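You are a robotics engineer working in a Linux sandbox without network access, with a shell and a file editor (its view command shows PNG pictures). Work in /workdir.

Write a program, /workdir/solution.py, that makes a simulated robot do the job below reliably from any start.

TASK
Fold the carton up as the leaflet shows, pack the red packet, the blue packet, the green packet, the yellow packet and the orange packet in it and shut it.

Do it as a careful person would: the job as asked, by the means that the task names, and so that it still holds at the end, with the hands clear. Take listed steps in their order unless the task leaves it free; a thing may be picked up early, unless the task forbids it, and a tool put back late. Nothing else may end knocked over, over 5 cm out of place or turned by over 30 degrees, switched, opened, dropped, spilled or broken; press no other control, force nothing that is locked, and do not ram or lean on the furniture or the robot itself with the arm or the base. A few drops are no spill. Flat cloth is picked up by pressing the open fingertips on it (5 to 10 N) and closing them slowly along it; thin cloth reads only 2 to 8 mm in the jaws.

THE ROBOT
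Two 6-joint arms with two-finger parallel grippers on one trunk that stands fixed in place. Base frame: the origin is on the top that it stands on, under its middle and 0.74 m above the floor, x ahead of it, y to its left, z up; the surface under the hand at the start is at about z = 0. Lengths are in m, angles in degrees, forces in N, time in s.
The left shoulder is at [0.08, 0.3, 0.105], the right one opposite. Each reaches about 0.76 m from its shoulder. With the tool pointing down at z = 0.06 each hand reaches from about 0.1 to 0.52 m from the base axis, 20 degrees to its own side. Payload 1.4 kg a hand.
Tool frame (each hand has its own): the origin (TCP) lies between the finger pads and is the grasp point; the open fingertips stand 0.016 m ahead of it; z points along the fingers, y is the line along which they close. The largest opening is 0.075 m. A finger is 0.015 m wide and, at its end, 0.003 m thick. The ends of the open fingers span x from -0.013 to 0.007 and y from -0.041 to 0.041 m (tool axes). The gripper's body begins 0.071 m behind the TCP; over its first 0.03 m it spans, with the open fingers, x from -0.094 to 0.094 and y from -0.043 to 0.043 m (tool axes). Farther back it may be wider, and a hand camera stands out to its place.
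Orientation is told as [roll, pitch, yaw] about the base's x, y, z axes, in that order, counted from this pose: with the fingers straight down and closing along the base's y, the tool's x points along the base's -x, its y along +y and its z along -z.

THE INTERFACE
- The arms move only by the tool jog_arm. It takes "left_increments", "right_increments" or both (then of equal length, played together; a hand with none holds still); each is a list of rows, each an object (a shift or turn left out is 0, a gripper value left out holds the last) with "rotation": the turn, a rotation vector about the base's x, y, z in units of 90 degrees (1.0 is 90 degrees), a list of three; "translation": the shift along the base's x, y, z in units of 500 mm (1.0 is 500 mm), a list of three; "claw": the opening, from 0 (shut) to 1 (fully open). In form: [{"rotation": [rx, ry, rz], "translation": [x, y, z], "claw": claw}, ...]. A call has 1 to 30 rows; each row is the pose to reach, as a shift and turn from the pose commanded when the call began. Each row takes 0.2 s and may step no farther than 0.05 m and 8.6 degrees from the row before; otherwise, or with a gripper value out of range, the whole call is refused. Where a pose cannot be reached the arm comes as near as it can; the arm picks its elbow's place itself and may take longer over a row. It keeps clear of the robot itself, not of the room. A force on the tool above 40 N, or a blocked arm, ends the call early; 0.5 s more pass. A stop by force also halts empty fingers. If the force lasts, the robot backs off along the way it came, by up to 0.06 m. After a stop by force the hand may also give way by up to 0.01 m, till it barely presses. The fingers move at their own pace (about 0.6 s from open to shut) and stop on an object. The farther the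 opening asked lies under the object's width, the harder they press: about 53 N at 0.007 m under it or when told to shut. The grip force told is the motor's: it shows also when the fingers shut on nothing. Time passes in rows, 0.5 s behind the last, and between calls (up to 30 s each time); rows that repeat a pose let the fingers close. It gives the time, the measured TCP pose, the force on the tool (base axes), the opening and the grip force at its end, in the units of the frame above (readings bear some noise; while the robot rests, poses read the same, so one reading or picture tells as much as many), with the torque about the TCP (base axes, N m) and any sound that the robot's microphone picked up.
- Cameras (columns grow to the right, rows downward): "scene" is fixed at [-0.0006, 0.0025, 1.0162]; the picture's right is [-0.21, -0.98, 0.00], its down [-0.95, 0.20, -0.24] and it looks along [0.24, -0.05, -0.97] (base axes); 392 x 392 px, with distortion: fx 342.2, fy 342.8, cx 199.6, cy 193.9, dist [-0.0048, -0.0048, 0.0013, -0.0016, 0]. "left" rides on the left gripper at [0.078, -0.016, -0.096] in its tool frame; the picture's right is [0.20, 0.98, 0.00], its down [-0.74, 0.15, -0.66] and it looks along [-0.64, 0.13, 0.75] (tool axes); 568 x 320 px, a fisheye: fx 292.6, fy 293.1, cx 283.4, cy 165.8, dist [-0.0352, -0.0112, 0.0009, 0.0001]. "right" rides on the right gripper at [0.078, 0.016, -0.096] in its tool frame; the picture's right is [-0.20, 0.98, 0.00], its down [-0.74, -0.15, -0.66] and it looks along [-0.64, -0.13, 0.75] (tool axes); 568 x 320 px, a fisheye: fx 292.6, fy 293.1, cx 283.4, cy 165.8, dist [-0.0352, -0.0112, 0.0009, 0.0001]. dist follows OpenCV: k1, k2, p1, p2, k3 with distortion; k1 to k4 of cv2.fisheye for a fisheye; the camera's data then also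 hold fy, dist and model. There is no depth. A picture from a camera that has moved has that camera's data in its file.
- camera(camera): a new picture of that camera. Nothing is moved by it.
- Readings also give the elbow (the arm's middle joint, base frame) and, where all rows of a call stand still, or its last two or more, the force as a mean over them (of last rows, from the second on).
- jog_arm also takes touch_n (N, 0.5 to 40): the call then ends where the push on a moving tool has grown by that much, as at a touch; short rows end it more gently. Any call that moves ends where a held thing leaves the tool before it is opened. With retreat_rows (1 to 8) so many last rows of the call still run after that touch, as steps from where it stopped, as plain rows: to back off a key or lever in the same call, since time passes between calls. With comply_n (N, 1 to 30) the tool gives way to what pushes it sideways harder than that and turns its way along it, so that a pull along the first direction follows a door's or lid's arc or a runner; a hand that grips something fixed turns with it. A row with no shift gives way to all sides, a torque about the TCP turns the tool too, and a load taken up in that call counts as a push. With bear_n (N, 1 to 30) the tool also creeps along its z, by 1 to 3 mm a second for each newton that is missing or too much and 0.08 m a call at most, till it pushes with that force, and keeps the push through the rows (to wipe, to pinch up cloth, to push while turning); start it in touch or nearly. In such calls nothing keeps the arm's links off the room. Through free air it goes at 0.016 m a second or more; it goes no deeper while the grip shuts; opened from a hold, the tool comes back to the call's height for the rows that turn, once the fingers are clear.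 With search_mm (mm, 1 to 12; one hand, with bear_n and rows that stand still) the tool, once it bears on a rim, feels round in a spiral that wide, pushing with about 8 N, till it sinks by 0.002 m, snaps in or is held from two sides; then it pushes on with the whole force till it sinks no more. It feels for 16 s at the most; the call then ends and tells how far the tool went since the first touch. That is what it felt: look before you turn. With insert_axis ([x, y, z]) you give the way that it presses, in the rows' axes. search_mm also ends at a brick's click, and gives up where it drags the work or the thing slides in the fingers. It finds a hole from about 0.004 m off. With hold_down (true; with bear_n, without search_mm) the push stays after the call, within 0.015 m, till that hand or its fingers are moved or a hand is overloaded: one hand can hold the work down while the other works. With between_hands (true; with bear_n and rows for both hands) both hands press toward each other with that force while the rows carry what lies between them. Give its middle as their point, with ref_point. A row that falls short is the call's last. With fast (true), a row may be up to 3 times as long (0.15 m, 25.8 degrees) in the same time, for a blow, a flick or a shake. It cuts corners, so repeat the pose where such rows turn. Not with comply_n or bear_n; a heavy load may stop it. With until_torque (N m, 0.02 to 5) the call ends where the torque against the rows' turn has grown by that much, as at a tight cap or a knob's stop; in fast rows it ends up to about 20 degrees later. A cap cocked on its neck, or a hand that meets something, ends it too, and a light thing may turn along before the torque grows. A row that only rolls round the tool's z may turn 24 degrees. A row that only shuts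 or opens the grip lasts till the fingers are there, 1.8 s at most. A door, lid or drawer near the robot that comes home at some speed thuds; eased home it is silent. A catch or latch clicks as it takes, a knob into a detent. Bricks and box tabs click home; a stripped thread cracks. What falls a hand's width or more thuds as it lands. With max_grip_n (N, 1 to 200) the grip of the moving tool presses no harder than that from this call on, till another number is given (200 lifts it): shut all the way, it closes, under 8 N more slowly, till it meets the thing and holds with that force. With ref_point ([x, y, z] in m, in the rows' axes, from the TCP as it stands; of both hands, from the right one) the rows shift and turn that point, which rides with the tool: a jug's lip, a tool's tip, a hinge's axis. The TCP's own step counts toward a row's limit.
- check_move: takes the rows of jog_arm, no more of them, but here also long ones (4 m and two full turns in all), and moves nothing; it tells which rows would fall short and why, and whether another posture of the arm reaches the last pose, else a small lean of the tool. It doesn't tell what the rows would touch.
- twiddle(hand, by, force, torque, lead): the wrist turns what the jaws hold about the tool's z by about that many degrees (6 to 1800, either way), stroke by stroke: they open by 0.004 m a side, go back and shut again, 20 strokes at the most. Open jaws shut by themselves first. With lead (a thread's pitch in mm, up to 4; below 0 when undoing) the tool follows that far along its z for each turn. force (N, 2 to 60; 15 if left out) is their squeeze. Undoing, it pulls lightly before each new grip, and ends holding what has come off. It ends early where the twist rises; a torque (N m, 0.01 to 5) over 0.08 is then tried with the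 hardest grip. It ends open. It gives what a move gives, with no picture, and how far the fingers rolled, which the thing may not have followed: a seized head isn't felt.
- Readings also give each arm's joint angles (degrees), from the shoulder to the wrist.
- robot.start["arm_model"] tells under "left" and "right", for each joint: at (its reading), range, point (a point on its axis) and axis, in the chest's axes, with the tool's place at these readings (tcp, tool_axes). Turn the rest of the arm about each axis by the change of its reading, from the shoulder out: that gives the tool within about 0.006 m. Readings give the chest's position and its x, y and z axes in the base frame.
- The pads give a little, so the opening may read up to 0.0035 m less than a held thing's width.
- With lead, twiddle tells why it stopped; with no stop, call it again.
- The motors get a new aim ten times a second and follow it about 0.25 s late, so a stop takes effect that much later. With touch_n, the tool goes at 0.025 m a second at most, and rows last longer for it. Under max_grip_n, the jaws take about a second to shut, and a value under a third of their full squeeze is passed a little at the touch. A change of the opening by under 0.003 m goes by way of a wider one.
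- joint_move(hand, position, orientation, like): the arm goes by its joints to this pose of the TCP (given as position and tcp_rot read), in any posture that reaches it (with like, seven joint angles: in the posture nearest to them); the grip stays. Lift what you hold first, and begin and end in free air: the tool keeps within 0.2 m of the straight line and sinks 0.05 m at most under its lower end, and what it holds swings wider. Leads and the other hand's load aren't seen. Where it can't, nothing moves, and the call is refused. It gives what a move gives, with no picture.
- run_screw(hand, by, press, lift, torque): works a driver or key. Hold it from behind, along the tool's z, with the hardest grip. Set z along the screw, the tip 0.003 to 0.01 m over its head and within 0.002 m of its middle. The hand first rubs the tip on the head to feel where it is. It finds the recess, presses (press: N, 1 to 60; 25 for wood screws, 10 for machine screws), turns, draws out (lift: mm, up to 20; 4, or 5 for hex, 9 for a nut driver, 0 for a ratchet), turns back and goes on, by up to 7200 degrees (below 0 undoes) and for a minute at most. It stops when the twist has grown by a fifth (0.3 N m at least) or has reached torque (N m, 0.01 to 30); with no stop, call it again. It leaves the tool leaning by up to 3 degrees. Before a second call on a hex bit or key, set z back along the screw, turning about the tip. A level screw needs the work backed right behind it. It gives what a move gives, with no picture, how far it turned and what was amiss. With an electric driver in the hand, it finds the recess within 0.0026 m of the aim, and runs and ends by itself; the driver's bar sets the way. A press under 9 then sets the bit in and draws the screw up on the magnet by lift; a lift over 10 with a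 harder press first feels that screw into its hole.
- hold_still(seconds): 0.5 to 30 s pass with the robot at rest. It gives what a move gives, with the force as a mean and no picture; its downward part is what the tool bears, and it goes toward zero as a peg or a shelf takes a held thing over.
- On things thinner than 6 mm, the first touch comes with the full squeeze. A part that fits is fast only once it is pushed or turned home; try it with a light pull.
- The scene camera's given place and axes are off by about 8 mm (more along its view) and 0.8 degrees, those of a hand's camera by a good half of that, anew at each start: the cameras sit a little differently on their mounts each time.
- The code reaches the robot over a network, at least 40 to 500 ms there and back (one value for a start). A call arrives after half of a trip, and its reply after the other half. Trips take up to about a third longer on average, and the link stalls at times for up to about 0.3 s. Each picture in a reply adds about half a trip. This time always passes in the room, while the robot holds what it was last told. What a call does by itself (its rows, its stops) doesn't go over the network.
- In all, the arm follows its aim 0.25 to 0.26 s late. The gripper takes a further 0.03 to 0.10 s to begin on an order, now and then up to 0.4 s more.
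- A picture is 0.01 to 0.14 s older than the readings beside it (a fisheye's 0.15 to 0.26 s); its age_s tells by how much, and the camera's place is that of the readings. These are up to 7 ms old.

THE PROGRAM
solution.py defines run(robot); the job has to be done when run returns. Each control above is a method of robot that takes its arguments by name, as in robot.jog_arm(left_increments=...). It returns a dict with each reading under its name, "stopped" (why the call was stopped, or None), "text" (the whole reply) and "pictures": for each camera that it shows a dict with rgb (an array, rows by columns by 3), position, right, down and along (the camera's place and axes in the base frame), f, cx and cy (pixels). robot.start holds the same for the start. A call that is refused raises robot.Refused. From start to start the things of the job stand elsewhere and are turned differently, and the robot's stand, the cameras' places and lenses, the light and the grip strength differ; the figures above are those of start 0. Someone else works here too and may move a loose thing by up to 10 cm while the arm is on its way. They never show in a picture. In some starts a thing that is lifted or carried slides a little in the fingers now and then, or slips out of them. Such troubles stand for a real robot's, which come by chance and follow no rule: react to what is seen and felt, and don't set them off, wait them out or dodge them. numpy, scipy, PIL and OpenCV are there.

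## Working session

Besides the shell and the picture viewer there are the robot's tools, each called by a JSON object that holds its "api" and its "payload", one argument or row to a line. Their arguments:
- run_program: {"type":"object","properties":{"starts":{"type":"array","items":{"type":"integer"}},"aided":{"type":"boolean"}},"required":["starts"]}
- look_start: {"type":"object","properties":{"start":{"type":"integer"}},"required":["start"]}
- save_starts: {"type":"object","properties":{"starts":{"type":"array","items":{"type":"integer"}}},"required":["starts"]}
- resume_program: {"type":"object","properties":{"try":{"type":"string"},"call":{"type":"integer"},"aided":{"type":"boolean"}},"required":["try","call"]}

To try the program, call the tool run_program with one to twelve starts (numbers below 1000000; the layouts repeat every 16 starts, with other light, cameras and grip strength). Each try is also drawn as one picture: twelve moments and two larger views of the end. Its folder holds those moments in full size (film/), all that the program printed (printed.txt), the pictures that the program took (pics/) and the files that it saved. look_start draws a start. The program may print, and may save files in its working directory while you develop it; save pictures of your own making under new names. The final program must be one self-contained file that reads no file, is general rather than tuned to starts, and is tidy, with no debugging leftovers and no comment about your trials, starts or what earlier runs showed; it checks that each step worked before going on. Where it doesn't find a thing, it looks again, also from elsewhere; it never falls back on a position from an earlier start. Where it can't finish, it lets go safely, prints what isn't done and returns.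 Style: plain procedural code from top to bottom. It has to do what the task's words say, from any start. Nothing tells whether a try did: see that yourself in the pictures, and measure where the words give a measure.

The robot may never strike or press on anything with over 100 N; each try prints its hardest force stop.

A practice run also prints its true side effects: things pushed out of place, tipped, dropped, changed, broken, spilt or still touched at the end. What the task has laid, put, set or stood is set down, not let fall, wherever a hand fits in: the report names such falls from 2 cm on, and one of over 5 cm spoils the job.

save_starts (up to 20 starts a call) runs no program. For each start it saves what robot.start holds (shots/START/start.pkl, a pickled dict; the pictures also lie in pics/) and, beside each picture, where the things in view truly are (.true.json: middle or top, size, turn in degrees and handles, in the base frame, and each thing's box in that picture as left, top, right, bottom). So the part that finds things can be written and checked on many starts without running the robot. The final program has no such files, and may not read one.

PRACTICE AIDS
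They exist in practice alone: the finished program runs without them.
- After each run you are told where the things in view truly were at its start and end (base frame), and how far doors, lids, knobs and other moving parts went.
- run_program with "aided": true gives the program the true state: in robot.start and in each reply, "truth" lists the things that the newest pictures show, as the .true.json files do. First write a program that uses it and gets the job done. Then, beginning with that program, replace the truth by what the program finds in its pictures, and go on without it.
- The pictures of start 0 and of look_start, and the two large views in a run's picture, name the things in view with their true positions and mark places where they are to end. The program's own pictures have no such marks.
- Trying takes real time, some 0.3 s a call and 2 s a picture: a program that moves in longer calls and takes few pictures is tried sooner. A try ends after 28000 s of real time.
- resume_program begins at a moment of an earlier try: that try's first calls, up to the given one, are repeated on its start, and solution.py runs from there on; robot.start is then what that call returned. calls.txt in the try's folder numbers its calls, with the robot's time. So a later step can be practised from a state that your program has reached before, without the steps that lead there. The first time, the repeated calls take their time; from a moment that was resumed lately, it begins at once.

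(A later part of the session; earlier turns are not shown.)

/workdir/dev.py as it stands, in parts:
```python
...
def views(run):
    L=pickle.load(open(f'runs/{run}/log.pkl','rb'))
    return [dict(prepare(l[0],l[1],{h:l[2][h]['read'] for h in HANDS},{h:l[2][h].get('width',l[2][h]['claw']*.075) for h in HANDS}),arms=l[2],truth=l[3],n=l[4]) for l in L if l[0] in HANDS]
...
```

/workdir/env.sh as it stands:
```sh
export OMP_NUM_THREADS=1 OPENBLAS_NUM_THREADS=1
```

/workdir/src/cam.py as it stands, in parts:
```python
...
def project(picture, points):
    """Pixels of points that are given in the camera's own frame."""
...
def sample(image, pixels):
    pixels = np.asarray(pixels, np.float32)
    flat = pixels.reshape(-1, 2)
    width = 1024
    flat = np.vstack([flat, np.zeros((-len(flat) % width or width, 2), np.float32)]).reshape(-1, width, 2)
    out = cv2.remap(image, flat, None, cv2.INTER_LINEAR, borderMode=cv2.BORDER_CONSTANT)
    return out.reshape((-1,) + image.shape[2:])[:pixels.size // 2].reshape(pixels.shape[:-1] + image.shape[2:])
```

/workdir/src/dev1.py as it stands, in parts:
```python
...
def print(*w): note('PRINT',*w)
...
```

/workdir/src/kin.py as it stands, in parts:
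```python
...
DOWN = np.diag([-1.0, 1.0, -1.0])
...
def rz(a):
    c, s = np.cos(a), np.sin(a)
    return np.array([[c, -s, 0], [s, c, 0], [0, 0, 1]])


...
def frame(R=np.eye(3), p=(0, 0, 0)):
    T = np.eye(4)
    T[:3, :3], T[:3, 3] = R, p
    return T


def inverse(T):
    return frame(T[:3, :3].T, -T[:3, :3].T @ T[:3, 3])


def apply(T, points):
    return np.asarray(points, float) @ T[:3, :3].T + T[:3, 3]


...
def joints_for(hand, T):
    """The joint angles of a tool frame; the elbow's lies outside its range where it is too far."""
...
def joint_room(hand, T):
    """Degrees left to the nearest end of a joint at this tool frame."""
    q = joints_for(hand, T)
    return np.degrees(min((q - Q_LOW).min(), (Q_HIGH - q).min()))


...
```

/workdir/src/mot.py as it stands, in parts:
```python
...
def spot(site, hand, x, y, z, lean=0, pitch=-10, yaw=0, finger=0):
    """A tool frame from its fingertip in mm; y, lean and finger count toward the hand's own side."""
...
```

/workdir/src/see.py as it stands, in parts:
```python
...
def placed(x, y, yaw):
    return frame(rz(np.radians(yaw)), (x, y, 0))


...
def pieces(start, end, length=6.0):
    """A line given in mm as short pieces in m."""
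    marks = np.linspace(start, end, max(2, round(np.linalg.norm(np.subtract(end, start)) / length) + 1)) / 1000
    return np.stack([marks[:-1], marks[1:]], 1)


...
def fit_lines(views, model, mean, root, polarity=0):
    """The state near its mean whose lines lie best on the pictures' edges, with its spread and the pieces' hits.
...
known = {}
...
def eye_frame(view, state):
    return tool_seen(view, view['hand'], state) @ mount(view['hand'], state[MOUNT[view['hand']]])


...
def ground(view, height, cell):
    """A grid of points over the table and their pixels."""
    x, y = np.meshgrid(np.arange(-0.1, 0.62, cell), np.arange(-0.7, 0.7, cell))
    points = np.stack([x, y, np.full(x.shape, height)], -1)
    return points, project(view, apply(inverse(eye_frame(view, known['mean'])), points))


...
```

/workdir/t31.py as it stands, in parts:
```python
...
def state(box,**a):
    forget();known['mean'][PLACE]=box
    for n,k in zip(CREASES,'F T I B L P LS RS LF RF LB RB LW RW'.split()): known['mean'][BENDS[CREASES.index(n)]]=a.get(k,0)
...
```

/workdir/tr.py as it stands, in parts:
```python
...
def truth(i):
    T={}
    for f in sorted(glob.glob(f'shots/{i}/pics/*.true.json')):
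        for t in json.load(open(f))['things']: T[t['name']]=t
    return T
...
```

```bash
cd /workdir && cat src/lid.py src/dev1.py src/e25.py src/e26.py src/e20.py; cat dev.py; cat tr.py; cat br.sh; cat ed.py
```

```text
# ---------------------------------------------------------------- the back wall and the lid
FOR_WINGS, FOR_SHUTTING = placed(0.27, 0.02, -108), placed(0.265, 0.02, -85)


def on_lid(wall, lid, along, off=0):
    """y and z of a point on the lid, seen from the side; off counts outward."""
    return profile((45, wall), (along, wall + lid), (off, wall + lid - 90))


def at_front(box, z=22):
    return spot(facing(box), 'left', 45, 63, z, 0, -5)


def take_front(goal=None):
    """Take the front wall with the left hand, and slide the tray to the goal."""
    box = carton()
    way = [pose(at_front(box, 75), 0.5, pace=0.04), pose(at_front(box)), pose(claw=0.07, rows=3), pose(rows=2)]
    if goal is not None:
        way += [pose(at_front(goal), rows=4), pose(force=(0, 0, -3), lead=0)]
        expect_at(goal)
    move(left=way)


def leave_front():
    move(left=[pose(claw=0.45, force=(0, 0, 0), rows=3), pose(), *raised('left', 0.075)])


def raise_back():
    """Tip the tray by its front wall, catch the lid on a finger and push the back wall up against the ears."""
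    def behind(site, y, z, lean, gap=75, pitch=0):
        return pose(spot(facing(site), 'right', -25, y, z, lean, pitch, finger=gap / 2), gap / 75)

    box, goal = carton(), placed(0.26, 0, -88)
    tipped = nose_down(goal, 22)
    take_front()
    move(left=[pose(at_front(nose_down(box, 22))), pose(at_front(tipped))], right=behind(tipped, 290, -25, 62))
    move(right=behind(tipped, 228, -28, 62))
    move(left=pose(at_front(goal), force=(0, 0, -3), rows=5), right=behind(goal, *on_lid(35, 0, 108), 58))
    move(right=[behind(goal, *on_lid(wall, lid, 104, 2), lean, 50, -15)
                for wall, lid, lean in ((55, 0, 52), (72, 0, 45), (90, 0, 40), (90, 12, 35))])
    rest(3)
    move(right=[behind(goal, *on_lid(wall, 0, along, 2), 45, 60) for wall, along in ((80, 104), (60, 105), (38, 115), (38, 180))])
    leave_front()
    expect_at(goal)
    expect('back', 44)
    expect('lid', 1, 3)


def fold_wing(name):
    """Take a wing by its corner and twist it in."""
    side, start, rests = SIDE[name.split()[0]], bend(name), bend('back') + 0.7 * bend('lid')

    def at(wall, angle, along=205):
        wing = FOR_WINGS @ hinged((66.6, 0, 1.5), (0, -1, 0), wall) @ hinged((173, side * 91.9, 1.5), (side, 0, 0), angle)
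        R = wing[:3, :3] @ np.array([[0, 0, -1], [-side, 0, 0], [0, side, 0]])
        return frame(R, apply(wing, np.array([along, side * 123, 1.5]) / 1000) - R @ TIP)

    first = max(12, start)
    take_front(FOR_WINGS)
    move(right=[pose(at(55, max(50, start), 295), 0.7, pace=0.04), pose(at(rests + 2, first + 3, 245)), pose(at(rests, first))])
    move(right=[pose(at(48, first), 0, rows=4), pose(rows=2)] + [pose(at(min(40 + a / 3, 60), a)) for a in np.linspace(first + 18, 160, 10)])
    rest(3)
    move(right=[pose(at(wall, a)) for wall, a in ((58, 140), (52, 120), (46, 97))] + [pose(claw=0.25, rows=3), pose(at(46, 90, 295))])
    leave_front()
    expect(name, 88)


def fold_flap():
    wall, start = bend('back') + 0.7 * bend('lid'), bend('flap')

    def at(wall, angle, out=14):
        return spot(facing(FOR_WINGS), 'right', -10, *profile((168, wall), (out, wall + angle)), 90 - wall - angle, -20)

    take_front(FOR_WINGS)
    move(right=[pose(at(wall, min(start, 25), 55), 0.8, pace=0.04), pose(at(wall, start))])
    move(right=[pose(claw=0, rows=4), pose(rows=2)] + [pose(at(wall + (18 - wall) * k, start + (108 - start) * k)) for k in np.linspace(0.2, 1, 5)])
    rest(3)
    move(right=[pose(at(22, 75)), pose(at(wall - 12, 55), 0.2, rows=3), pose(at(wall - 2, 35, 20), 0.7), pose(at(wall - 2, 25, 55))])
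    leave_front()
    expect('back', 27)
    expect('flap', 60)


def fold_lid():
    attempt('raising the back wall', raise_back, lambda: bent('left', 34, 'back'))
    for name in ('right wing', 'left wing'):
        attempt('folding the ' + name, lambda: fold_wing(name), lambda: bent('left', 80, name))
    attempt('folding the flap', fold_flap, lambda: bent('left', 50, 'flap', 'back'))


def insist(hand, tolerance=0.003, most=9):
    """Bear on harder or softer till the loaded hand stands at its aim."""
    for _ in range(3):
        miss = apply(arms[hand]['aim'], TIP) - tip(hand)
        if np.linalg.norm(miss) < tolerance:
            return
        J = jacobian(hand, arms[hand]['read'])[:3]
        force = arms[hand]['force'][:3] + np.linalg.solve(J / STIFFNESS @ J.T + 0.0003 * np.eye(3), miss)
        move(**{hand: pose(force=force * min(1, most / np.linalg.norm(force)))})


def shut_lid():
    """The right hand brings the lid over and backs the carton; the left tucks the flap in behind the front wall."""
    if not lies_at(FOR_SHUTTING, 0.02, 7):
        take_front(FOR_SHUTTING)
        leave_front()
        inspect('left')
    site, flap = facing(carton()), bend('flap') - 3

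    def lid(wall, angle, along, lean, gap=0, inward=0, down=0, **more):
        T = spot(site, 'right', 0, *on_lid(wall, angle, along, 3), lean, np.interp(wall, (30, 90), (8, -4)), finger=-gap / 2 - 1)
        return pose(T, gap / 75, toward(site, 'right', 0, -inward, -down), **more)

    def front(y, z, inward=0, down=0, lean=45, **more):
        return pose(spot(site, 'left', 0, y, z, lean, -8), 0, toward(site, 'left', 0, -inward, -down), **more)

    def tuck(angle, over, off=3, **more):
        y, z = profile((45, 90), (123, 90 + angle), (21, 90 + angle + over), (off, angle + over))
        return front(-y, z, **more)

    move(right=[lid(45, 0, 185, 35), lid(33, 0, 160, 55), lid(24, 0, 145, 62), lid(27, 0, 100, 62)],
         left=[front(70, 80, lean=55), front(65, 58, lean=55), front(65, 50, lean=55), front(65, 50, 1, 7, 55, lead=0, rows=2)])
    move(right=[lid(45, 0, 98, 62), lid(65, 0, 80, 60), lid(85, 0, 60, 55, 0, 1), lid(90, 15, 58, 50, 20, 2)])
    move(right=[lid(90, 35, 59, 45, 45, 2, 1), lid(90, 50, 60, 42, 70, 2, 1), lid(90, 63, 60, 42, 75, 3, 1)])
    move(left=[front(70, 55, lean=55), front(100, 65), front(100, 85), tuck(63, flap - 5, 20), tuck(63, flap)],
         right=pose(force=toward(site, 'right', 0, -2, -2), lead=0))
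    move(left=[tuck(63, 75, inward=1, down=1), tuck(63, 95, inward=3)])
    move(left=tuck(65, 120, 0, inward=4, lean=50), right=pose(force=toward(site, 'right', 0, -5, -4)))
    insist('left')
    move(left=tuck(72, 118, 0, inward=4, down=1, lean=50), right=lid(90, 72, 61, 39, 75, 4, 3))
    move(left=tuck(78, 112, 0, inward=4, down=1), right=lid(90, 80, 62, 35, 75, 4, 3))
    move(left=front(90, 60), right=lid(90, 82, 62, 35, 75, 0, 3))
    move(right=[lid(90, 85, 63, 33, 75, 0, 4), lid(90, 91, 64, 30, 75, 0, 7)])
    rest(3)
    move(right=[lid(90, 85, 55, 30, 75), pose(spot(site, 'right', 0, 80, 90, 30, -8))])
    for name, angle in (('back', 88), ('lid', 94), ('flap', 85)):
        expect(name, angle, 3)

import pickle, time, sys, base64
np.set_printoptions(precision=1,suppress=True,linewidth=170)
LOG=[]; TRUE={}; STATES={}; NOTES=open('notes.txt','w'); RESUME=None
def note(*w): NOTES.write(' '.join(map(str,w))+'\n');NOTES.flush()
def print(*w): note('PRINT',*w)
class Spy:
    def __init__(s,r): s.r=r; s.Refused=r.Refused; s.start=r.start; s.n=0
    def __getattr__(s,name):
        def call(**kw):
            if 'aim' in arms['left']: STATES[s.n]=pickle.dumps((known,{k:v for k,v in world.items() if k not in('robot','reply')},CLAW))
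            r=getattr(s.r,name)(**kw); s.n+=1; CLAW.update({h:kw[h+'_increments'][-1]['claw'] for h in HANDS if h+'_increments' in kw})
            for t in r.get('truth',[]): TRUE[t['name'].replace('carton ','')]=dict(t,n=s.n)
            if name=='camera': LOG.append((kw['camera'],r['pictures'][kw['camera']],{h:dict(a) for h,a in arms.items()},dict(TRUE),s.n,STATES[s.n-1]))
            for l in r['text'].split('\n'):
                if l and not l.startswith(('left_','right_','chest','clock','taken')) and not re.search('joints allow|stops so far',l): note('   !',s.n,name,re.sub('approached as far as the arm can: |; the commanded.*|; shor.*','',l))
            return r
        return call
CLAW={}
SHORT={'left side':'LS','right side':'RS','left front ear':'LF','right front ear':'RF','left back ear':'LB','right back ear':'RB','front wall':'F','wall top':'T','inner wall':'I','back wall':'B','lid':'L','lid flap':'P','left lid wing':'LW','right lid wing':'RW'}
MINE=dict(zip(CREASES,'F T I B L P LS RS LF RF LB RB LW RW'.split()))
def true_box():
    if 'carton' not in TRUE: return carton()
    c=TRUE['carton'];return placed(*c['centre'][:2],c['yaw']+90)
LAST={};I=lambda v:','.join('%d'%x for x in np.round(v))
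def say(label='',hands=HANDS):
    n=world['robot'].n;B=inverse(true_box());r=world['reply'];out=[]
    if 'carton' in TRUE:
        c=TRUE['carton'];now={'box':I([*(np.array(c['centre'])*1000),c['yaw']+90,c['tilt']]),**{SHORT[k]:'%d'%round(t['now']) for k,t in sorted(TRUE.items()) if k in SHORT}}
        now.update({k[:3]:I([*(np.array(t['centre'])*1000),t['yaw'],t['tilt']]) for k,t in TRUE.items() if k.endswith('packet') and 'centre' in t})
        out=['%s=%s'%(k,v) for k,v in now.items() if LAST.get(k,'0')!=v];LAST.update(now)
    note(n,label,*out,*['| %s %s e%s f%s w%.0f/%.0f'%(h[0],I(apply(B,tip(h))*1000),I(B[:3,:3]@(tip(h)-apply(arms[h]['aim'],TIP))*1000),I(B[:3,:3]@r[h+'_ft_force']),r[h+'_gripper_width']*1000,r.get(h+'_gripper_force',0)) for h in hands])
def snap(*cams):
    for cam in cams: world['robot'].camera(camera=cam)
_move,_rest,_look,_believe=move,rest,look,believe
def move(**k):
    label=sys._getframe(1).f_code.co_name
    try: _move(**k)
    finally:
        if label!='go_look': say(label,[h for h in HANDS if h in k])
def rest(t): _rest(t);say('rest',())
def believe(fit): _believe(fit);LAST['fit']=fit
def look(hand,doubts=(),**k):
    t=time.process_time();ok=_look(hand,doubts,**k);out=[]
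    if 'carton' in TRUE:
        c=TRUE['carton'];out=['err',I(known['mean'][PLACE]-[c['centre'][0]*1000,c['centre'][1]*1000,(c['yaw']+270)%360-180])]
    T={SHORT[k]:t['now'] for k,t in TRUE.items() if k in SHORT and t['n']>=world['robot'].n-1}
    out+=['%s=%d'%(k,round(bend(n)))+('(%+d)'%round(bend(n)-T[k]) if k in T else '') for n,k in MINE.items() if n in doubts or abs(bend(n)-T.get(k,bend(n)))>4]
    note(world['robot'].n,'LOOK',hand[0][0],'%.2f'%share_found(LAST['fit']) if ok else 'LOST',I(known['mean'][PLACE]),*out,'%.0fs'%(time.process_time()-t));return ok
def run(robot):
    begin(Spy(robot))
    for t in robot.start.get('truth',[]): TRUE.setdefault(t['name'].replace('carton ',''),dict(t,n=0))
    if RESUME:
        k,w,c=pickle.loads(base64.b64decode(RESUME[1]));k=k if len(k['mean'])>70 else dict(mean=np.insert(k['mean'],[50]*6,0),spread=np.insert(np.insert(k['spread'],[50]*6,0,0),[50]*6,0,1));_believe(k);world.update(w);world['robot'].n+=RESUME[0]
        for h in HANDS: take_over(h);arms[h].update(aim=tool(h),claw=c[h])
    try: main()
    except (Trouble,Unfinished) as e: note('TROUBLE',e)
    finally: pickle.dump(LOG,open('log.pkl','wb'));pickle.dump(STATES,open('states.pkl','wb'))
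def main():
    find_carton();place_blank(.012);calibrate();raise_side('left');raise_side('right');fold_ears();close_front();fold_lid()
_m2=move
def move(**k):
    if sys._getframe(1).f_code.co_name=='roll_front' and 'right' not in k:
        w=k['left']
        for part in (w[:-6],*[[p] for p in w[-6:]]): _m2(left=part)
    else: _m2(**k)
def main():
    roll_front();latch_front()
def polar(h,head,rad,z,pitch=0,lean=0,roll=0):
    a=np.radians(head)*SIDE[h]
    return frame(rz(a)@ry(np.radians(pitch))@rx(np.radians(-SIDE[h]*lean))@rz(np.radians(SIDE[h]*roll))@DOWN,(0.06+rad*np.cos(a),0.3*SIDE[h]+rad*np.sin(a),z))
def main():
    for h in HANDS:
        arms[h]['offset']=np.zeros(6);arms[h]['aim']=tool(h)
        if 'pictures' in world['robot'].start: LOG.append((h,world['robot'].start['pictures'][h],{h:dict(a) for h,a in arms.items()},world['robot'].start.get('truth'),0))
    inner=[(-45,.19,.135,-4,0,0),(-55,.25,.14,-4,0,-20),(-25,.33,.13,0,0,-75),(-35,.33,.09,-5,20,-10),(-58,.26,.09,-25,15,50),(-58,.24,.08,-5,-10,45),(-60,.2,.1,-15,-10,-10)]
    outer=[(-15,.22,.135,-4,0,0),(-5,.17,.135,-4,0,0),(30,.2,.135,-4,0,0),(55,.2,.135,-4,0,0)]
    for h in HANDS:
        for i,v in enumerate(inner):
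            w={h:pose(polar(h,*v),1,pace=.04)}
            if i<len(outer): w[other(h)]=pose(polar(other(h),*outer[i if h=='right' else 3-i]),1,pace=.04)
            go('v',**w);snap(*w)
import pickle,sys,os,glob,json
for f in ('kin','cam'): exec(open(f'/workdir/src/{f}.py').read())
from mont import mont
np.set_printoptions(precision=2,suppress=True,linewidth=170)
def rect(pic,C,s=2.5,z=0.003,xr=(-0.2,0.3),yr=(-0.17,0.17)):
    X,Y=np.meshgrid(np.arange(xr[0],xr[1],0.001/s),np.arange(yr[1],yr[0],-0.001/s))
    P=np.stack([X,Y,X*0+z],-1)
    return sample(np.ascontiguousarray(pic['rgb'][...,::-1]),project(pic,apply(inverse(C),P)))
import time,copy
from tr import truth
exec(open('/workdir/src/see.py').read())
forget();KNOWN0=copy.deepcopy(known)
def views(run):
    L=pickle.load(open(f'runs/{run}/log.pkl','rb'))
    return [dict(prepare(l[0],l[1],{h:l[2][h]['read'] for h in HANDS},{h:l[2][h].get('width',l[2][h]['claw']*.075) for h in HANDS}),arms=l[2],truth=l[3],n=l[4]) for l in L if l[0] in HANDS]
OPENING=.075
def drawn(view,fit,s=1,text=''):
    v=cv2.resize(view['rgb'][...,::-1],None,fx=s,fy=s,interpolation=cv2.INTER_CUBIC)
    for e,h,w in zip(fit['ends'],fit['hits'],fit['worth']):
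        if w>0: cv2.circle(v,tuple(((e.mean(0)+.5)*s-.5).round().astype(int)),1,(0,160,0) if h>.4*w else (255,0,0),-1)
    v=v[::-1,::-1].copy();cv2.putText(v,text,(4,14),0,.5,(0,255,255),1);return v
CEN={'carton':(0,0),'carton lid':(173.1,0),'carton lid flap':(252.7,0),'carton back wall':(89.1,0),'carton front wall':(-89,0),'carton wall top':(-114.9,0),'carton inner wall':(-140.9,0)}
for h in HANDS: CEN.update({f'carton {h} {n}':(x,y*SIDE[h]) for n,x,y in (('side',0,119),('back ear',88.5,119.7),('front ear',-92.3,119.7),('lid wing',175.7,108.7))})
def true_place(T):
    from scipy.optimize import least_squares
    K=[k for k in CEN if k in T];f=lambda x:np.concatenate([apply(placed(x[0],x[1],x[2]),(*CEN[k],0))[:2]-np.array(T[k]['centre'][:2])*1000 for k in K])
    c=T['carton'];r=least_squares(f,[c['centre'][0]*1000,c['centre'][1]*1000,c['yaw']+90]);return r.x
def view_of(l): return dict(prepare(l[0],l[1],{h:l[2][h]['read'] for h in HANDS},{h:l[2][h]['width'] for h in HANDS}),arms=l[2],truth=l[3],n=l[4])
def drawn_all(V,fit,s=1):
    cut=np.cumsum([len(e) for e in fit['ends']])
    return [drawn(v,dict(ends=e,hits=h,worth=w),s,str(v['n'])+v['hand']) for v,e,h,w in zip(V,fit['ends'],np.split(fit['hits'],cut),np.split(fit['worth'],cut))]
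import json,glob,numpy as np
def truth(i):
    T={}
    for f in sorted(glob.glob(f'shots/{i}/pics/*.true.json')):
        for t in json.load(open(f))['things']: T[t['name']]=t
    return T
if __name__=='__main__':
  names={}
  for i in range(16):
    T=truth(i)
    c=T.get('carton')
    print(i,c and (c['centre'],c['size'],c['yaw']), T.get('carton inside'))
    for n in T:
        if 'packet' in n or 'board' in n: print('    ',n,T[n]['centre'],T[n]['size'],T[n]['yaw'])
        names.setdefault(n,[]).append(i)
  for n in names: print(n,names[n])
# one line per start: looks (share, doubted angles), prints and troubles
for r in runs/$1_*; do printf '%s: ' ${r#runs/}; sed -n "/${2:-lift_side}/,\$p" $r/notes.txt | awk '/LOOK/{printf "%s[%s]",$1,$4;for(i=8;i<NF;i++)printf " %s",$i;printf "; ";next} /left the tool/{printf "(left%s) ",$2;next} /PRINT|TROUBLE|!/{printf "\n  %s\n  ",substr($0,1,130)}'; echo; done
def sub(f,a,b):
    s=open('/workdir/src/'+f).read();assert s.count(a)==1,(f,a,s.count(a));open('/workdir/src/'+f,'w').write(s.replace(a,b))
def fun(f,text):
    """replace (or append) the top-level functions given in text"""
    import re
    s=open('/workdir/src/'+f).read()
    for part in re.split(r'\n\n\n(?=def )',text.strip('\n')):
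        name=re.match(r'def (\w+)',part)[1]
        m=re.search(r'^def %s\(.*?(?=\n\n\n|\n*\Z)'%name,s,re.S|re.M)
        s=s[:m.start()]+part+s[m.end():] if m else s.rstrip('\n')+'\n\n\n'+part+'\n'
    open('/workdir/src/'+f,'w').write(s)
```

```bash
cd /workdir && ls runs/058_start0 runs/058_start0/film | head -40; . ./env.sh; python3 -c "
from tr import truth
for i in range(16):
    T=truth(i)
    print(i,' '.join('%s(%d,%d,%d)'%(n[:3] if 'packet' in n else 'B',T[n]['centre'][0]*1000,T[n]['centre'][1]*1000,T[n]['yaw']) for n in T if 'packet' in n or 'board' in n))
T=truth(0)
for n in T:
    if 'packet' in n or 'board' in n or 'inside' in n: print(T[n])
"
```

```text
runs/058_start0:
calls.txt
film
film.png
log.pkl
notes.txt
pics
printed.txt
solution.py
states.pkl

runs/058_start0/film:
00_0s.png
01_26s.png
02_54s.png
03_81s.png
04_110s.png
05_147s.png
06_214s.png
07_281s.png
08_355s.png
09_445s.png
10_568s.png
11_679s.png
0 red(272,208,167) blu(343,248,167) gre(297,315,167) yel(265,-420,93) ora(343,-375,93) B(314,255,77) B(304,-398,3)
1 red(277,331,22) blu(242,258,22) gre(318,229,22) yel(325,-398,168) ora(302,-312,168) B(314,-355,78) B(270,269,-68)
2 red(377,264,-55) blu(298,282,-55) gre(287,201,-55) yel(268,-389,110) ora(330,-324,110) B(315,257,-145) B(299,-357,20)
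3 red(404,298,-106) blu(368,371,-106) gre(298,329,-106) yel(288,-279,-33) ora(277,-368,-33) B(360,342,164) B(282,-324,-123)
4 red(266,289,107) blu(336,247,107) gre(371,321,107) yel(381,-293,-82) ora(308,-344,-82) B(345,-319,-172) B(327,276,17)
5 red(398,291,-25) blu(321,266,-25) gre(352,191,-25) yel(243,-435,124) ora(287,-357,124) B(348,254,-115) B(265,-396,34)
6 red(337,302,-28) blu(259,282,-28) gre(285,205,-28) yel(287,-288,12) ora(343,-358,12) B(315,-323,-78) B(285,268,-118)
7 red(311,195,-168) blu(358,261,-168) gre(288,303,-168) yel(370,-449,-115) ora(281,-452,-115) B(329,255,102) B(326,-451,155)
8 red(332,318,-132) blu(332,399,-132) gre(251,392,-132) yel(356,-241,-30) ora(350,-330,-30) B(353,-285,-120) B(312,377,138)
9 red(124,522,98) blu(187,471,98) gre(232,538,98) yel(326,-287,130) ora(361,-204,130) B(344,-246,40)
10 red(299,302,-140) blu(310,382,-140) gre(229,386,-140) yel(305,-281,91) ora(384,-239,91) B(345,-260,1) B(287,363,130)
11 red(275,243,123) blu(354,223,123) gre(367,304,123) yel(346,-395,-164) ora(286,-329,-164) B(338,248,33) B(316,-362,106)
12 red(307,410,-23) blu(231,383,-23) gre(264,309,-23) yel(248,-343,118) ora(299,-270,118) B(273,-306,28) B(258,371,-113)
13 red(413,190,-113) blu(386,267,-113) gre(312,233,-113) yel(203,-433,74) ora(291,-418,74) B(374,239,157) B(247,-425,-16)
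14 red(285,284,-143) blu(299,364,-143) gre(218,371,-143) yel(359,-340,177) ora(323,-258,177) B(341,-299,87) B(276,346,127)
15 red(362,296,-27) blu(284,275,-27) gre(313,198,-27) yel(337,-433,-109) ora(248,-446,-109) B(311,261,-117) B(293,-440,161)
{'name': 'red packet', 'centre': [0.272, 0.208, 0.019], 'size': [0.082, 0.027, 0.02], 'yaw': 167.0, 'tilt': 0, 'foot_top_z': [0.009, 0.029], 'box': [107, 189, 120, 217]}
{'name': 'carton inside', 'top': [0.172, -0.046, 0.003], 'size': [0.166, 0.096], 'yaw': -119.0}
{'name': 'blue packet', 'centre': [0.343, 0.248, 0.018], 'size': [0.078, 0.026, 0.018], 'yaw': 167.0, 'tilt': 0, 'foot_top_z': [0.009, 0.027], 'box': [91, 170, 104, 196]}
{'name': 'green packet', 'centre': [0.297, 0.315, 0.019], 'size': [0.086, 0.028, 0.02], 'yaw': 167.0, 'tilt': 0, 'foot_top_z': [0.009, 0.029], 'box': [70, 187, 85, 217]}
{'name': 'yellow packet', 'centre': [0.265, -0.42, 0.018], 'size': [0.07, 0.024, 0.018], 'yaw': 93.0, 'tilt': 0, 'foot_top_z': [0.009, 0.027]}
{'name': 'orange packet', 'centre': [0.343, -0.375, 0.018], 'size': [0.074, 0.024, 0.017], 'yaw': 93.0, 'tilt': 0, 'foot_top_z': [0.009, 0.026], 'box': [282, 141, 298, 153]}
{'name': 'left order board', 'centre': [0.314, 0.255, 0.005], 'size': [0.17, 0.22, 0.009], 'yaw': 77.0, 'tilt': 0, 'foot_top_z': [0.0, 0.009], 'box': [66, 159, 129, 231]}
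{'name': 'right order board', 'centre': [0.304, -0.398, 0.005], 'size': [0.17, 0.22, 0.009], 'yaw': 3.0, 'tilt': 0, 'foot_top_z': [0.0, 0.009], 'box': [263, 131, 347, 192]}
```

View /workdir/runs/058_start0/film.png

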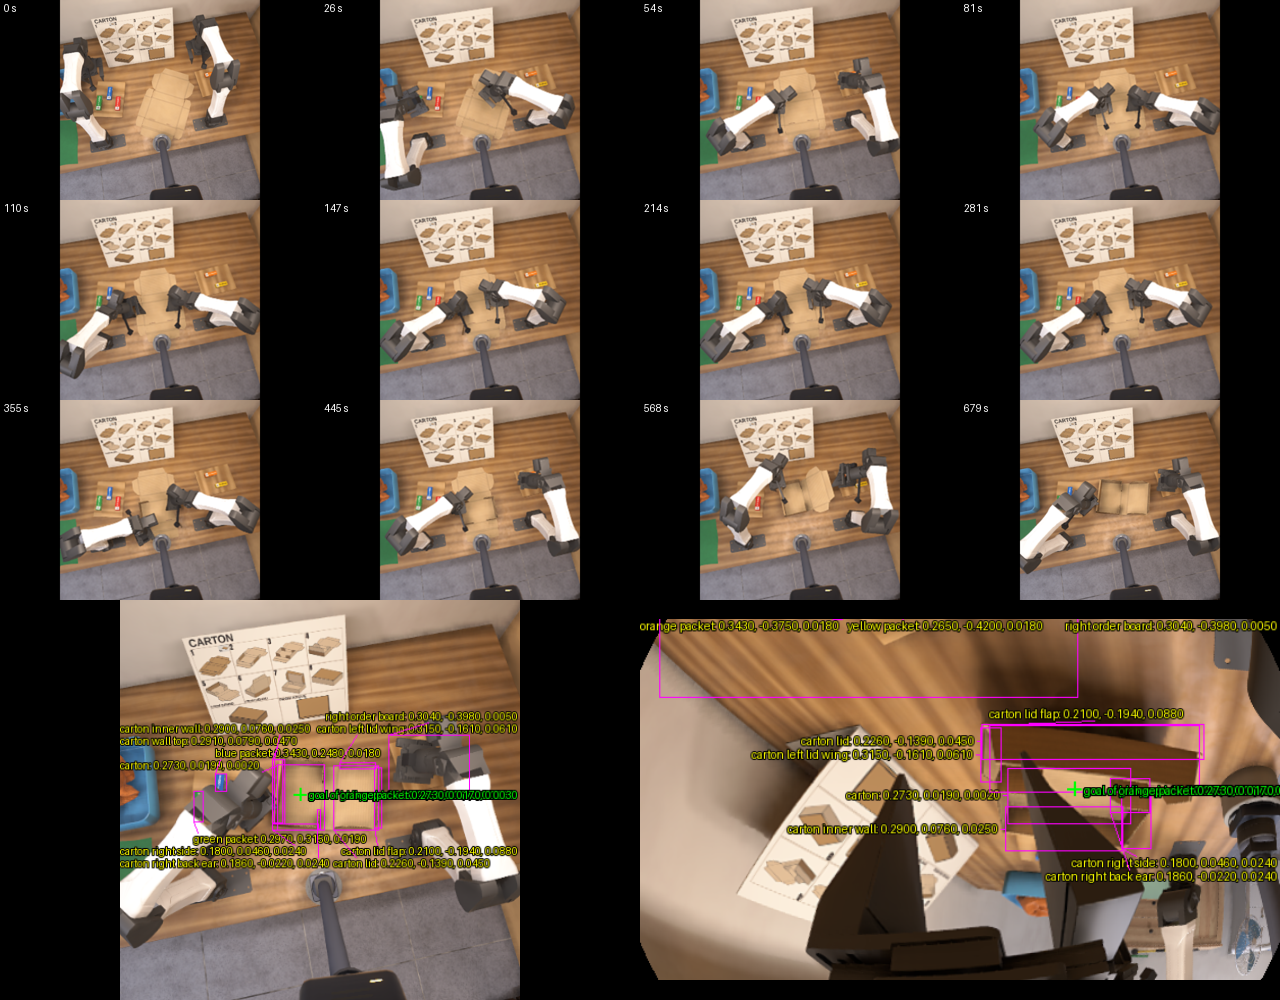

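```bash
cd /workdir && . ./env.sh; ls -d runs/049_*; cat > t40.py <<'E'
from dev import *
import itertools
rows=[];crops=[]
for r in sorted(glob.glob('runs/049_*'),key=lambda s:int(s.split('start')[1])):
    s=int(r.split('start')[1]);T=truth(s%16);best={}
    for v in views(r[5:]):
        C=inverse(eye_frame(v,known['mean']))
        for n,t in T.items():
            if 'packet' not in n: continue
            P=frame(rz(np.radians(t['yaw'])),t['centre']);pts=apply(C@P,np.array(list(itertools.product((-.5,.5),repeat=3)))*t['size'])
            px=project(v,pts)
            if (sample(v['free'],px)>.99).all() and pts[:,2].min()>0:
                a=cv2.contourArea(cv2.convexHull(px.astype(np.float32)))
                if a>best.get(n,(0,))[0]: best[n]=(a,v,px)
    line=[]
    for n in ('red','blue','green','yellow','orange'):
        if n+' packet' not in best: line.append(np.zeros((130,130,3),np.uint8));continue
        a,v,px=best[n+' packet'];c=px.mean(0)
        line.append(cv2.getRectSubPix(np.ascontiguousarray(v['rgb'][...,::-1]),(130,130),tuple(map(float,c))))
    crops.append(np.vstack(line))
cv2.imwrite('v/m.png',np.hstack(crops))
E
python3 t40.py
```

```text
runs/049_start1
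runs/049_start10
runs/049_start2
runs/049_start3
runs/049_start4
runs/049_start5
runs/049_start6
runs/049_start7
runs/049_start8
runs/049_start9
```

View /workdir/v/m.png

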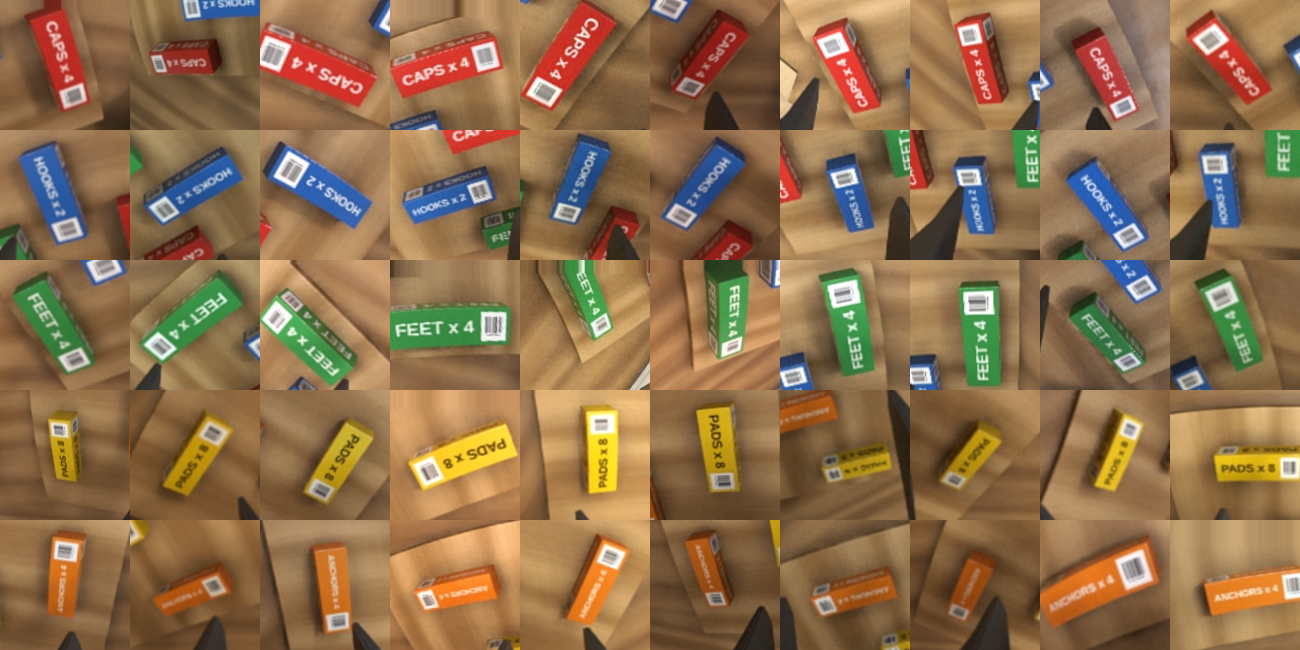

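```bash
cd /workdir && . ./env.sh; cat > t41.py <<'E'
import cv2,numpy as np
np.set_printoptions(precision=2,suppress=True,linewidth=200)
m=cv2.imread('v/m.png')[...,::-1].astype(np.float32)
for i,n in enumerate('red blue green yellow orange'.split()):
    out=[];bg=[]
    for j in range(10):
        c=m[130*i:130*i+130,130*j:130*j+130];h=cv2.cvtColor(c/255,cv2.COLOR_RGB2HSV)
        k=h[55:75,55:75].reshape(-1,3);k=k[k[:,1]>np.percentile(k[:,1],60)];k[:,0]=(k[:,0]+30)%360-30
        out.append('%d/%.2f'%tuple(np.median(k,0)[:2]));bg.append('%d/%.2f'%tuple(np.median(h.reshape(-1,3),0)[:2]))
    print(n,*out)
    if i in(1,4):print('  wood',*bg)
h=cv2.cvtColor(m/255,cv2.COLOR_RGB2HSV)
cv2.imwrite('v/m2.png',cv2.applyColorMap((h[...,1]*255).astype(np.uint8),cv2.COLORMAP_TURBO))
E
python3 t41.py
```

```text
red 3/0.82 4/0.77 3/0.81 4/0.80 4/0.82 3/0.84 3/0.79 4/0.81 0/0.68 4/0.83
blue 215/0.75 215/0.77 216/0.75 216/0.74 214/0.74 217/0.75 216/0.75 215/0.76 216/0.80 214/0.74
  wood 29/0.49 35/0.46 30/0.46 32/0.49 32/0.51 27/0.52 33/0.45 32/0.47 30/0.40 34/0.49
green 125/0.59 128/0.62 81/0.48 127/0.60 58/0.52 73/0.55 129/0.61 129/0.61 132/0.58 125/0.60
yellow 46/0.93 45/0.96 48/0.83 46/0.86 50/0.89 46/0.93 44/0.89 45/0.93 42/0.88 48/0.92
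orange 26/0.89 25/0.90 27/0.85 26/0.87 27/0.89 25/0.91 26/0.88 25/0.92 26/0.87 28/0.85
  wood 29/0.52 29/0.59 30/0.49 29/0.57 32/0.53 29/0.54 31/0.50 29/0.57 27/0.52 34/0.46
```

View /workdir/v/m2.png

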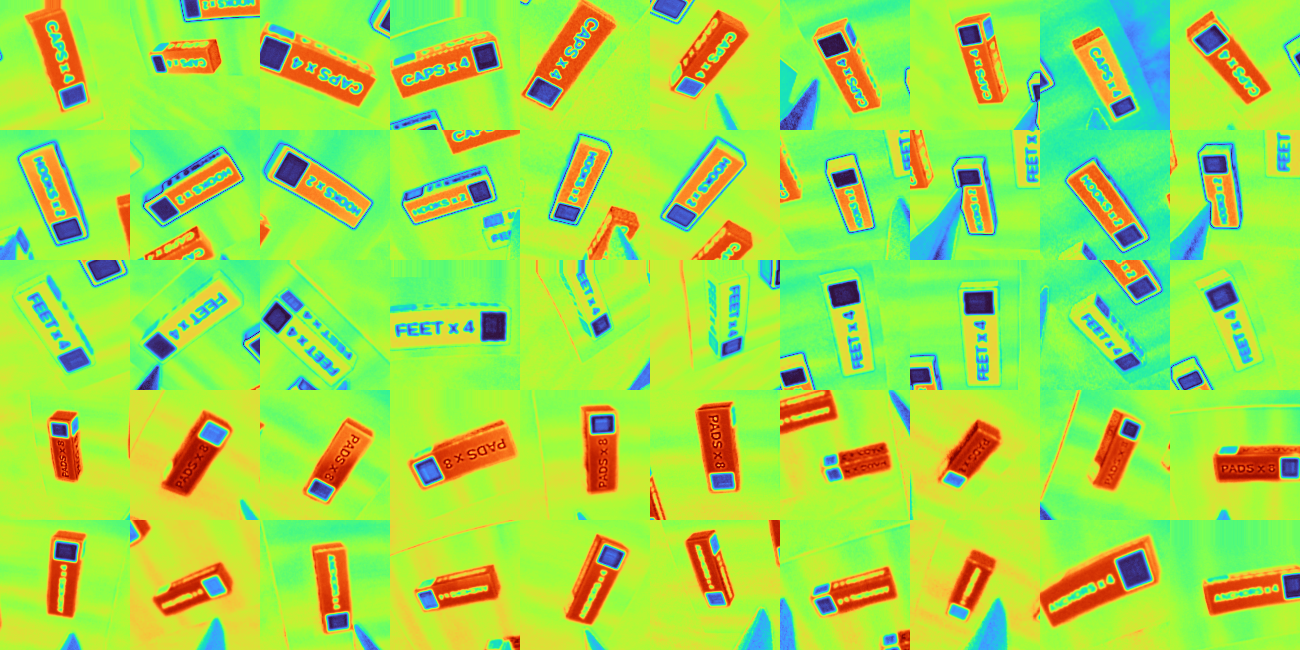

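```bash
cd /workdir && . ./env.sh; cat > src/find.py <<'E'


# ---------------------------------------------------------------- seeing the packets
SIZES = {'red': (82, 27, 20), 'blue': (78, 26, 18), 'green': (86, 28, 20), 'yellow': (70, 24, 18), 'orange': (74, 24, 17)}
# Hue, its spread and the least saturation.
COLOURS = {'red': (0, 13, 0.58), 'blue': (215, 25, 0.3), 'green': (125, 45, 0.3), 'yellow': (48, 11, 0.7), 'orange': (25, 9, 0.76)}
CORNERS = np.array(list(np.ndindex(2, 2, 2))) - 0.5


def packet_frame(state):
    return frame(Rotation.from_euler('xyz', state[3:], degrees=True).as_matrix(), state[:3] / 1000)


def outline_model(name):
    def model(view, guess):
        eye, corners = eye_frame(view, known['mean']), CORNERS * SIZES[name]
        pixels = project(view, apply(inverse(eye) @ packet_frame(guess), corners / 1000))
        rim = corners[cv2.convexHull(pixels.astype(np.float32), returnPoints=False)[:, 0]]
        lines = np.vstack([pieces(a, b, 3) for a, b in zip(rim, np.roll(rim, -1, 0))])
        return np.full(len(lines), name), lambda state: apply(inverse(eye) @ packet_frame(state), lines)

    return model


def packet_in(view, name):
    """The frame of the packet, if a patch of its colour together with the pale label has its outline."""
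    hue, saturation, value = cv2.split(cv2.cvtColor(cv2.GaussianBlur(view['rgb'] / np.float32(255), (0, 0), 0.7), cv2.COLOR_RGB2HSV))
    middle, spread, least = COLOURS[name]
    coloured = (np.abs((hue - middle + 180) % 360 - 180) < spread) & (saturation > least) & (value > 0.07)
    closed = lambda mask: cv2.morphologyEx(mask.astype(np.uint8), cv2.MORPH_CLOSE, np.ones((5, 5), np.uint8))
    shape = dict(view, shades=np.float32(0.3) * np.dstack([closed(coloured | (saturation < 0.3))] * 2))
    points, pixels = ground(view, 0.018, 0.002)
    count, patches, sizes, _ = cv2.connectedComponentsWithStats(closed(sample(coloured * view['free'], pixels) > 0.5))
    fits = []
    for k in range(1, count):
        if 100 < sizes[k, cv2.CC_STAT_AREA] < 2000:
            (x, y), (long, wide), yaw = cv2.minAreaRect(np.float32(points[patches == k][:, :2] * 1000))
            for roll in (0, 90):
                guess = np.array([x, y, 18, roll, 0, yaw + 90 * (wide > long)])
                fits.append(fit_lines([shape], outline_model(name), guess, np.diag([9.0, 9, 9, 2, 2, 9]), 1))
    return fits
E
cat > t42.py <<'E'
from dev import *
exec(open('src/find.py').read())
out=[];bad=[];t0=time.time();N=0
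for r in sorted(glob.glob('runs/049_*'),key=lambda s:int(s.split('start')[1]))[::2]:
    s=int(r.split('start')[1]);T=truth(s%16)
    for v in views(r[5:]):
        C=inverse(eye_frame(v,known['mean']))
        for n in SIZES:
            t=T[n+' packet']
            P=frame(rz(np.radians(t['yaw'])),t['centre']);pts=apply(C@P,CORNERS*t['size']);px=project(v,pts)
            vis=(sample(v['free'],px)>.99).mean()*(pts[:,2].min()>0);d=np.linalg.norm(pts.mean(0))
            F=packet_in(v,n);N+=1
            for a,b in zip(F[::2],F[1::2]):
                f=max(a,b,key=lambda f:f['score']);e=f['mean'][:3]-np.array(t['centre'])*1000
                out.append((s,v['n'],list(SIZES).index(n),vis,d,*e,(f['mean'][5]-t['yaw']+90)%180-90,a['score']-b['score'],f['hits'].sum()/(f['worth'].sum()+1),f['score']))
            if not F and vis==1 and d<.3: bad.append((s,v['n'],n))
O=np.array(out);np.save('v/o.npy',O);print(len(O),'none:',bad,(time.time()-t0)/N)
right=np.hypot(O[:,5],O[:,6])<40
for lo,hi in((0,.22),(.22,.28),(.28,.4),(.4,1)):
    k=right&(O[:,4]>lo)&(O[:,4]<hi)&(O[:,3]>.7);print(lo,hi,k.sum());print(np.percentile(O[k][:,5:],(2,15,50,85,98),axis=0))
print('false',(~right).sum());k=O[~right];print(k[np.argsort(-k[:,-1])[:8]])
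E
python3 t42.py
```

```text
366 none: [] 0.11633478085199991
0 0.22 5
[[-15.77 -12.05  -8.69   0.62  -3.83   0.63  15.92]
 [-14.64 -11.38  -8.53   2.19  -1.72   0.66  17.24]
 [ -2.29  -5.83  -5.38   3.68   2.15   0.77  21.39]
 [  0.24   6.73   4.73   4.46  14.42   0.91  32.18]
 [  1.1   10.42   5.3    5.19  16.6    0.92  32.61]]
0.22 0.28 57
[[-22.28 -12.91 -11.39  -0.94  -7.6    0.47   5.19]
 [ -6.9   -5.93  -7.39   0.65  -1.37   0.65  12.99]
 [  0.76   2.3   -1.98   2.33   7.67   0.8   18.09]
 [  7.79  11.64   3.41   3.94  16.05   0.88  26.35]
 [ 12.49  19.41   8.87   4.89  20.41   0.92  31.31]]
0.28 0.4 58
[[-28.15 -24.13 -10.06  -5.17  -5.2    0.29  -2.73]
 [-17.78  -8.17  -7.25   0.18  -1.38   0.46   3.4 ]
 [ -3.88   3.44  -3.19   1.76   2.95   0.71  11.07]
 [ 11.39  16.81   3.59   4.22   9.62   0.85  19.7 ]
 [ 23.78  27.14   7.94   5.36  15.94   0.9   23.48]]
0.4 1 43
[[-35.39 -31.12  -7.99 -87.52  -2.93   0.2   -3.73]
 [-14.62 -20.83  -4.85 -27.47  -1.09   0.3   -0.82]
 [ -2.79   3.97  -1.    -7.21   0.9    0.44   1.32]
 [ 10.36  28.4    4.64   4.43   3.19   0.66   7.68]
 [ 22.    34.9    9.58  86.34   6.19   0.8   11.87]]
false 152
[[  3.     5.     3.     1.     0.51  26.32 -35.33  -0.22   6.29   4.07   0.75   8.33]
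 [  3.    30.     0.     0.5    0.34  45.93   0.8   -2.38   2.36  -0.61   0.74   8.31]
 [  7.    23.     1.     1.     0.52  18.31  79.36   1.69  -3.62  -2.7    0.7    7.57]
 [  3.    32.     2.     1.     0.52  -7.11  47.54  10.71   0.87   8.44   0.72   7.23]
 [  7.    23.     0.     1.     0.45   0.61  62.91  -2.6    4.09   1.74   0.58   6.23]
 [  7.    26.     0.     1.     0.49 -13.69  50.73  -0.84  -2.31   4.06   0.58   6.22]
 [  3.    32.     0.     1.     0.54  20.64  61.25  -2.76 -14.51   5.36   0.62   6.07]
 [  3.    18.     3.     0.75   0.55  34.56 -62.31  -0.74  -2.24   2.47   0.67   5.77]]
```

```bash
cd /workdir && . ./env.sh; cat > t43.py <<'E'
from dev import *
exec(open('src/mot.py').read())
for z in (.012,.075,.1,.12):
    print(z,[ (r,int(joint_room('left',frame(DOWN,(.06+r,.3,z+.016)))),int(joint_room('left',frame(rz(1.57)@DOWN,(.06+r,.3,z+.016))))) for r in (.08,.1,.13,.16,.2,.25,.3,.35,.4,.44,.48)])
for pl in [(215,258,120,0,-4,-15),(198,380,120,0,-4,30),(115,450,120,0,-4,70),(210,260,100,0,0,-15)]:
    T=spot(np.eye(4),'left',*pl);print(np.degrees(joints_for('left',T)),T[:3,2])
print(np.degrees(joints_for('left',spot(placed(.272,.021,-107),'left',0,99,70,1,-8))))
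E
python3 t43.py; sed -n 1,200p local.py | head -60
```

```text
0.012 [(0.08, 25, 18), (0.1, 27, 22), (0.13, 32, 27), (0.16, 34, 31), (0.2, 35, 34), (0.25, 34, 35), (0.3, 31, 34), (0.35, 26, 31), (0.4, 19, 25), (0.44, 10, 20), (0.48, -109, 11)]
0.075 [(0.08, 9, 4), (0.1, 12, 7), (0.13, 16, 11), (0.16, 18, 15), (0.2, 20, 18), (0.25, 20, 20), (0.3, 17, 19), (0.35, 13, 17), (0.4, 5, 12), (0.44, -117, 5), (0.48, -116, -9)]
0.1 [(0.08, 4, 0), (0.1, 7, 2), (0.13, 10, 6), (0.16, 12, 9), (0.2, 14, 12), (0.25, 14, 14), (0.3, 12, 14), (0.35, 7, 11), (0.4, -1, 6), (0.44, -120, 0), (0.48, -118, -120)]
0.12 [(0.08, 0, -4), (0.1, 2, -1), (0.13, 5, 2), (0.16, 8, 5), (0.2, 9, 8), (0.25, 9, 9), (0.3, 7, 9), (0.35, 2, 7), (0.4, -7, 1), (0.44, -122, -7), (0.48, -120, -122)]
[-15.13 -18.34  26.81  77.53   0.01  -0.13] [ 0.07 -0.02 -1.  ]
[ 30.08 -18.58  26.97  77.61  -0.01   0.08] [ 0.06  0.03 -1.  ]
[ 69.89 -18.52  26.93  77.59   0.01  -0.11] [ 0.02  0.07 -1.  ]
[-14.95 -15.71  30.12  75.59   0.     0.05] [ 0.  0. -1.]
[-47.15  40.65 -32.67  78.85  -7.41  59.58]
"""python3 local.py 'code of main' 'dict(robot options)' 'regex of labels to draw' 'views'"""
import sys,re,os,time,sim,io,numpy as np
from mont import mont
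def trial(code,opts,pat='^$',views=((200,35),),out=sys.stdout,patch=''):
    G={'__name__':'prog','OUT':out};os.chdir('/workdir')
    for f in 'kin cam see mot look fold front lid pack dev1'.split(): exec(compile(open(f'src/{f}.py').read().replace("open('notes.txt','w')","OUT").replace("finally: pickle.dump(LOG","finally: 0#"),f,'exec'),G)
    R=sim.Robot(**opts);say=G['say'];G['ARM_MEAN'][:]=[0]*16;rng=R.rng;G['R']=R;nz=opts.get('noise',0)/.3
    def say2(label='',*a):
        say(label,*a)
        t=['%s %d'%x for x in R.touched.items() if not re.search(os.environ.get('MUTE','^$'),x[0])];R.touched={}
        if os.environ.get('CARD'):
            f=np.zeros(6);D={}
            for i,(a,b) in enumerate(R.d.contact.geom):
                sim.mujoco.mj_contactForce(R.m,R.d,i,f);k=R.m.geom(a).name+'-'+R.m.geom(b).name
                if not re.search('_|table|board',k): D[k]=D.get(k,0)+f[0]
            t+=['%s %.1f'%x for x in D.items() if x[1]>.2]
        if t: G['note']('     ',*t)
        if re.search(pat,label): R.shot(label,views)
    def look(hand='left',doubts=(),**k):
        B=R.box();G['known']['mean'][G['PLACE']]=np.r_[B[:2,3]*1000,np.degrees(np.arctan2(B[1,0],B[0,0]))]+rng.normal(0,nz,3)*(.7,.7,.4);A=R.angles()
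        for n,k in G['MINE'].items(): G['expect'](n,A[k]+rng.normal(0,nz))
        return True
    G.update(say=say2,snap=lambda *c:0,look=look);exec(patch,G);exec('def main():\n look();'+code,G)
    try: G['run'](R)
    finally:
        if R.film: mont(R.film,'v/m.png',min(len(R.film),4 if len(R.film)>6 else 3))
    return R
if __name__=='__main__':
    t=time.time();R=trial(sys.argv[1],eval(sys.argv[2]),*sys.argv[3:4],*map(eval,sys.argv[4:5]));print('%.0f s in %.0f s'%(R.d.time,time.time()-t))
```

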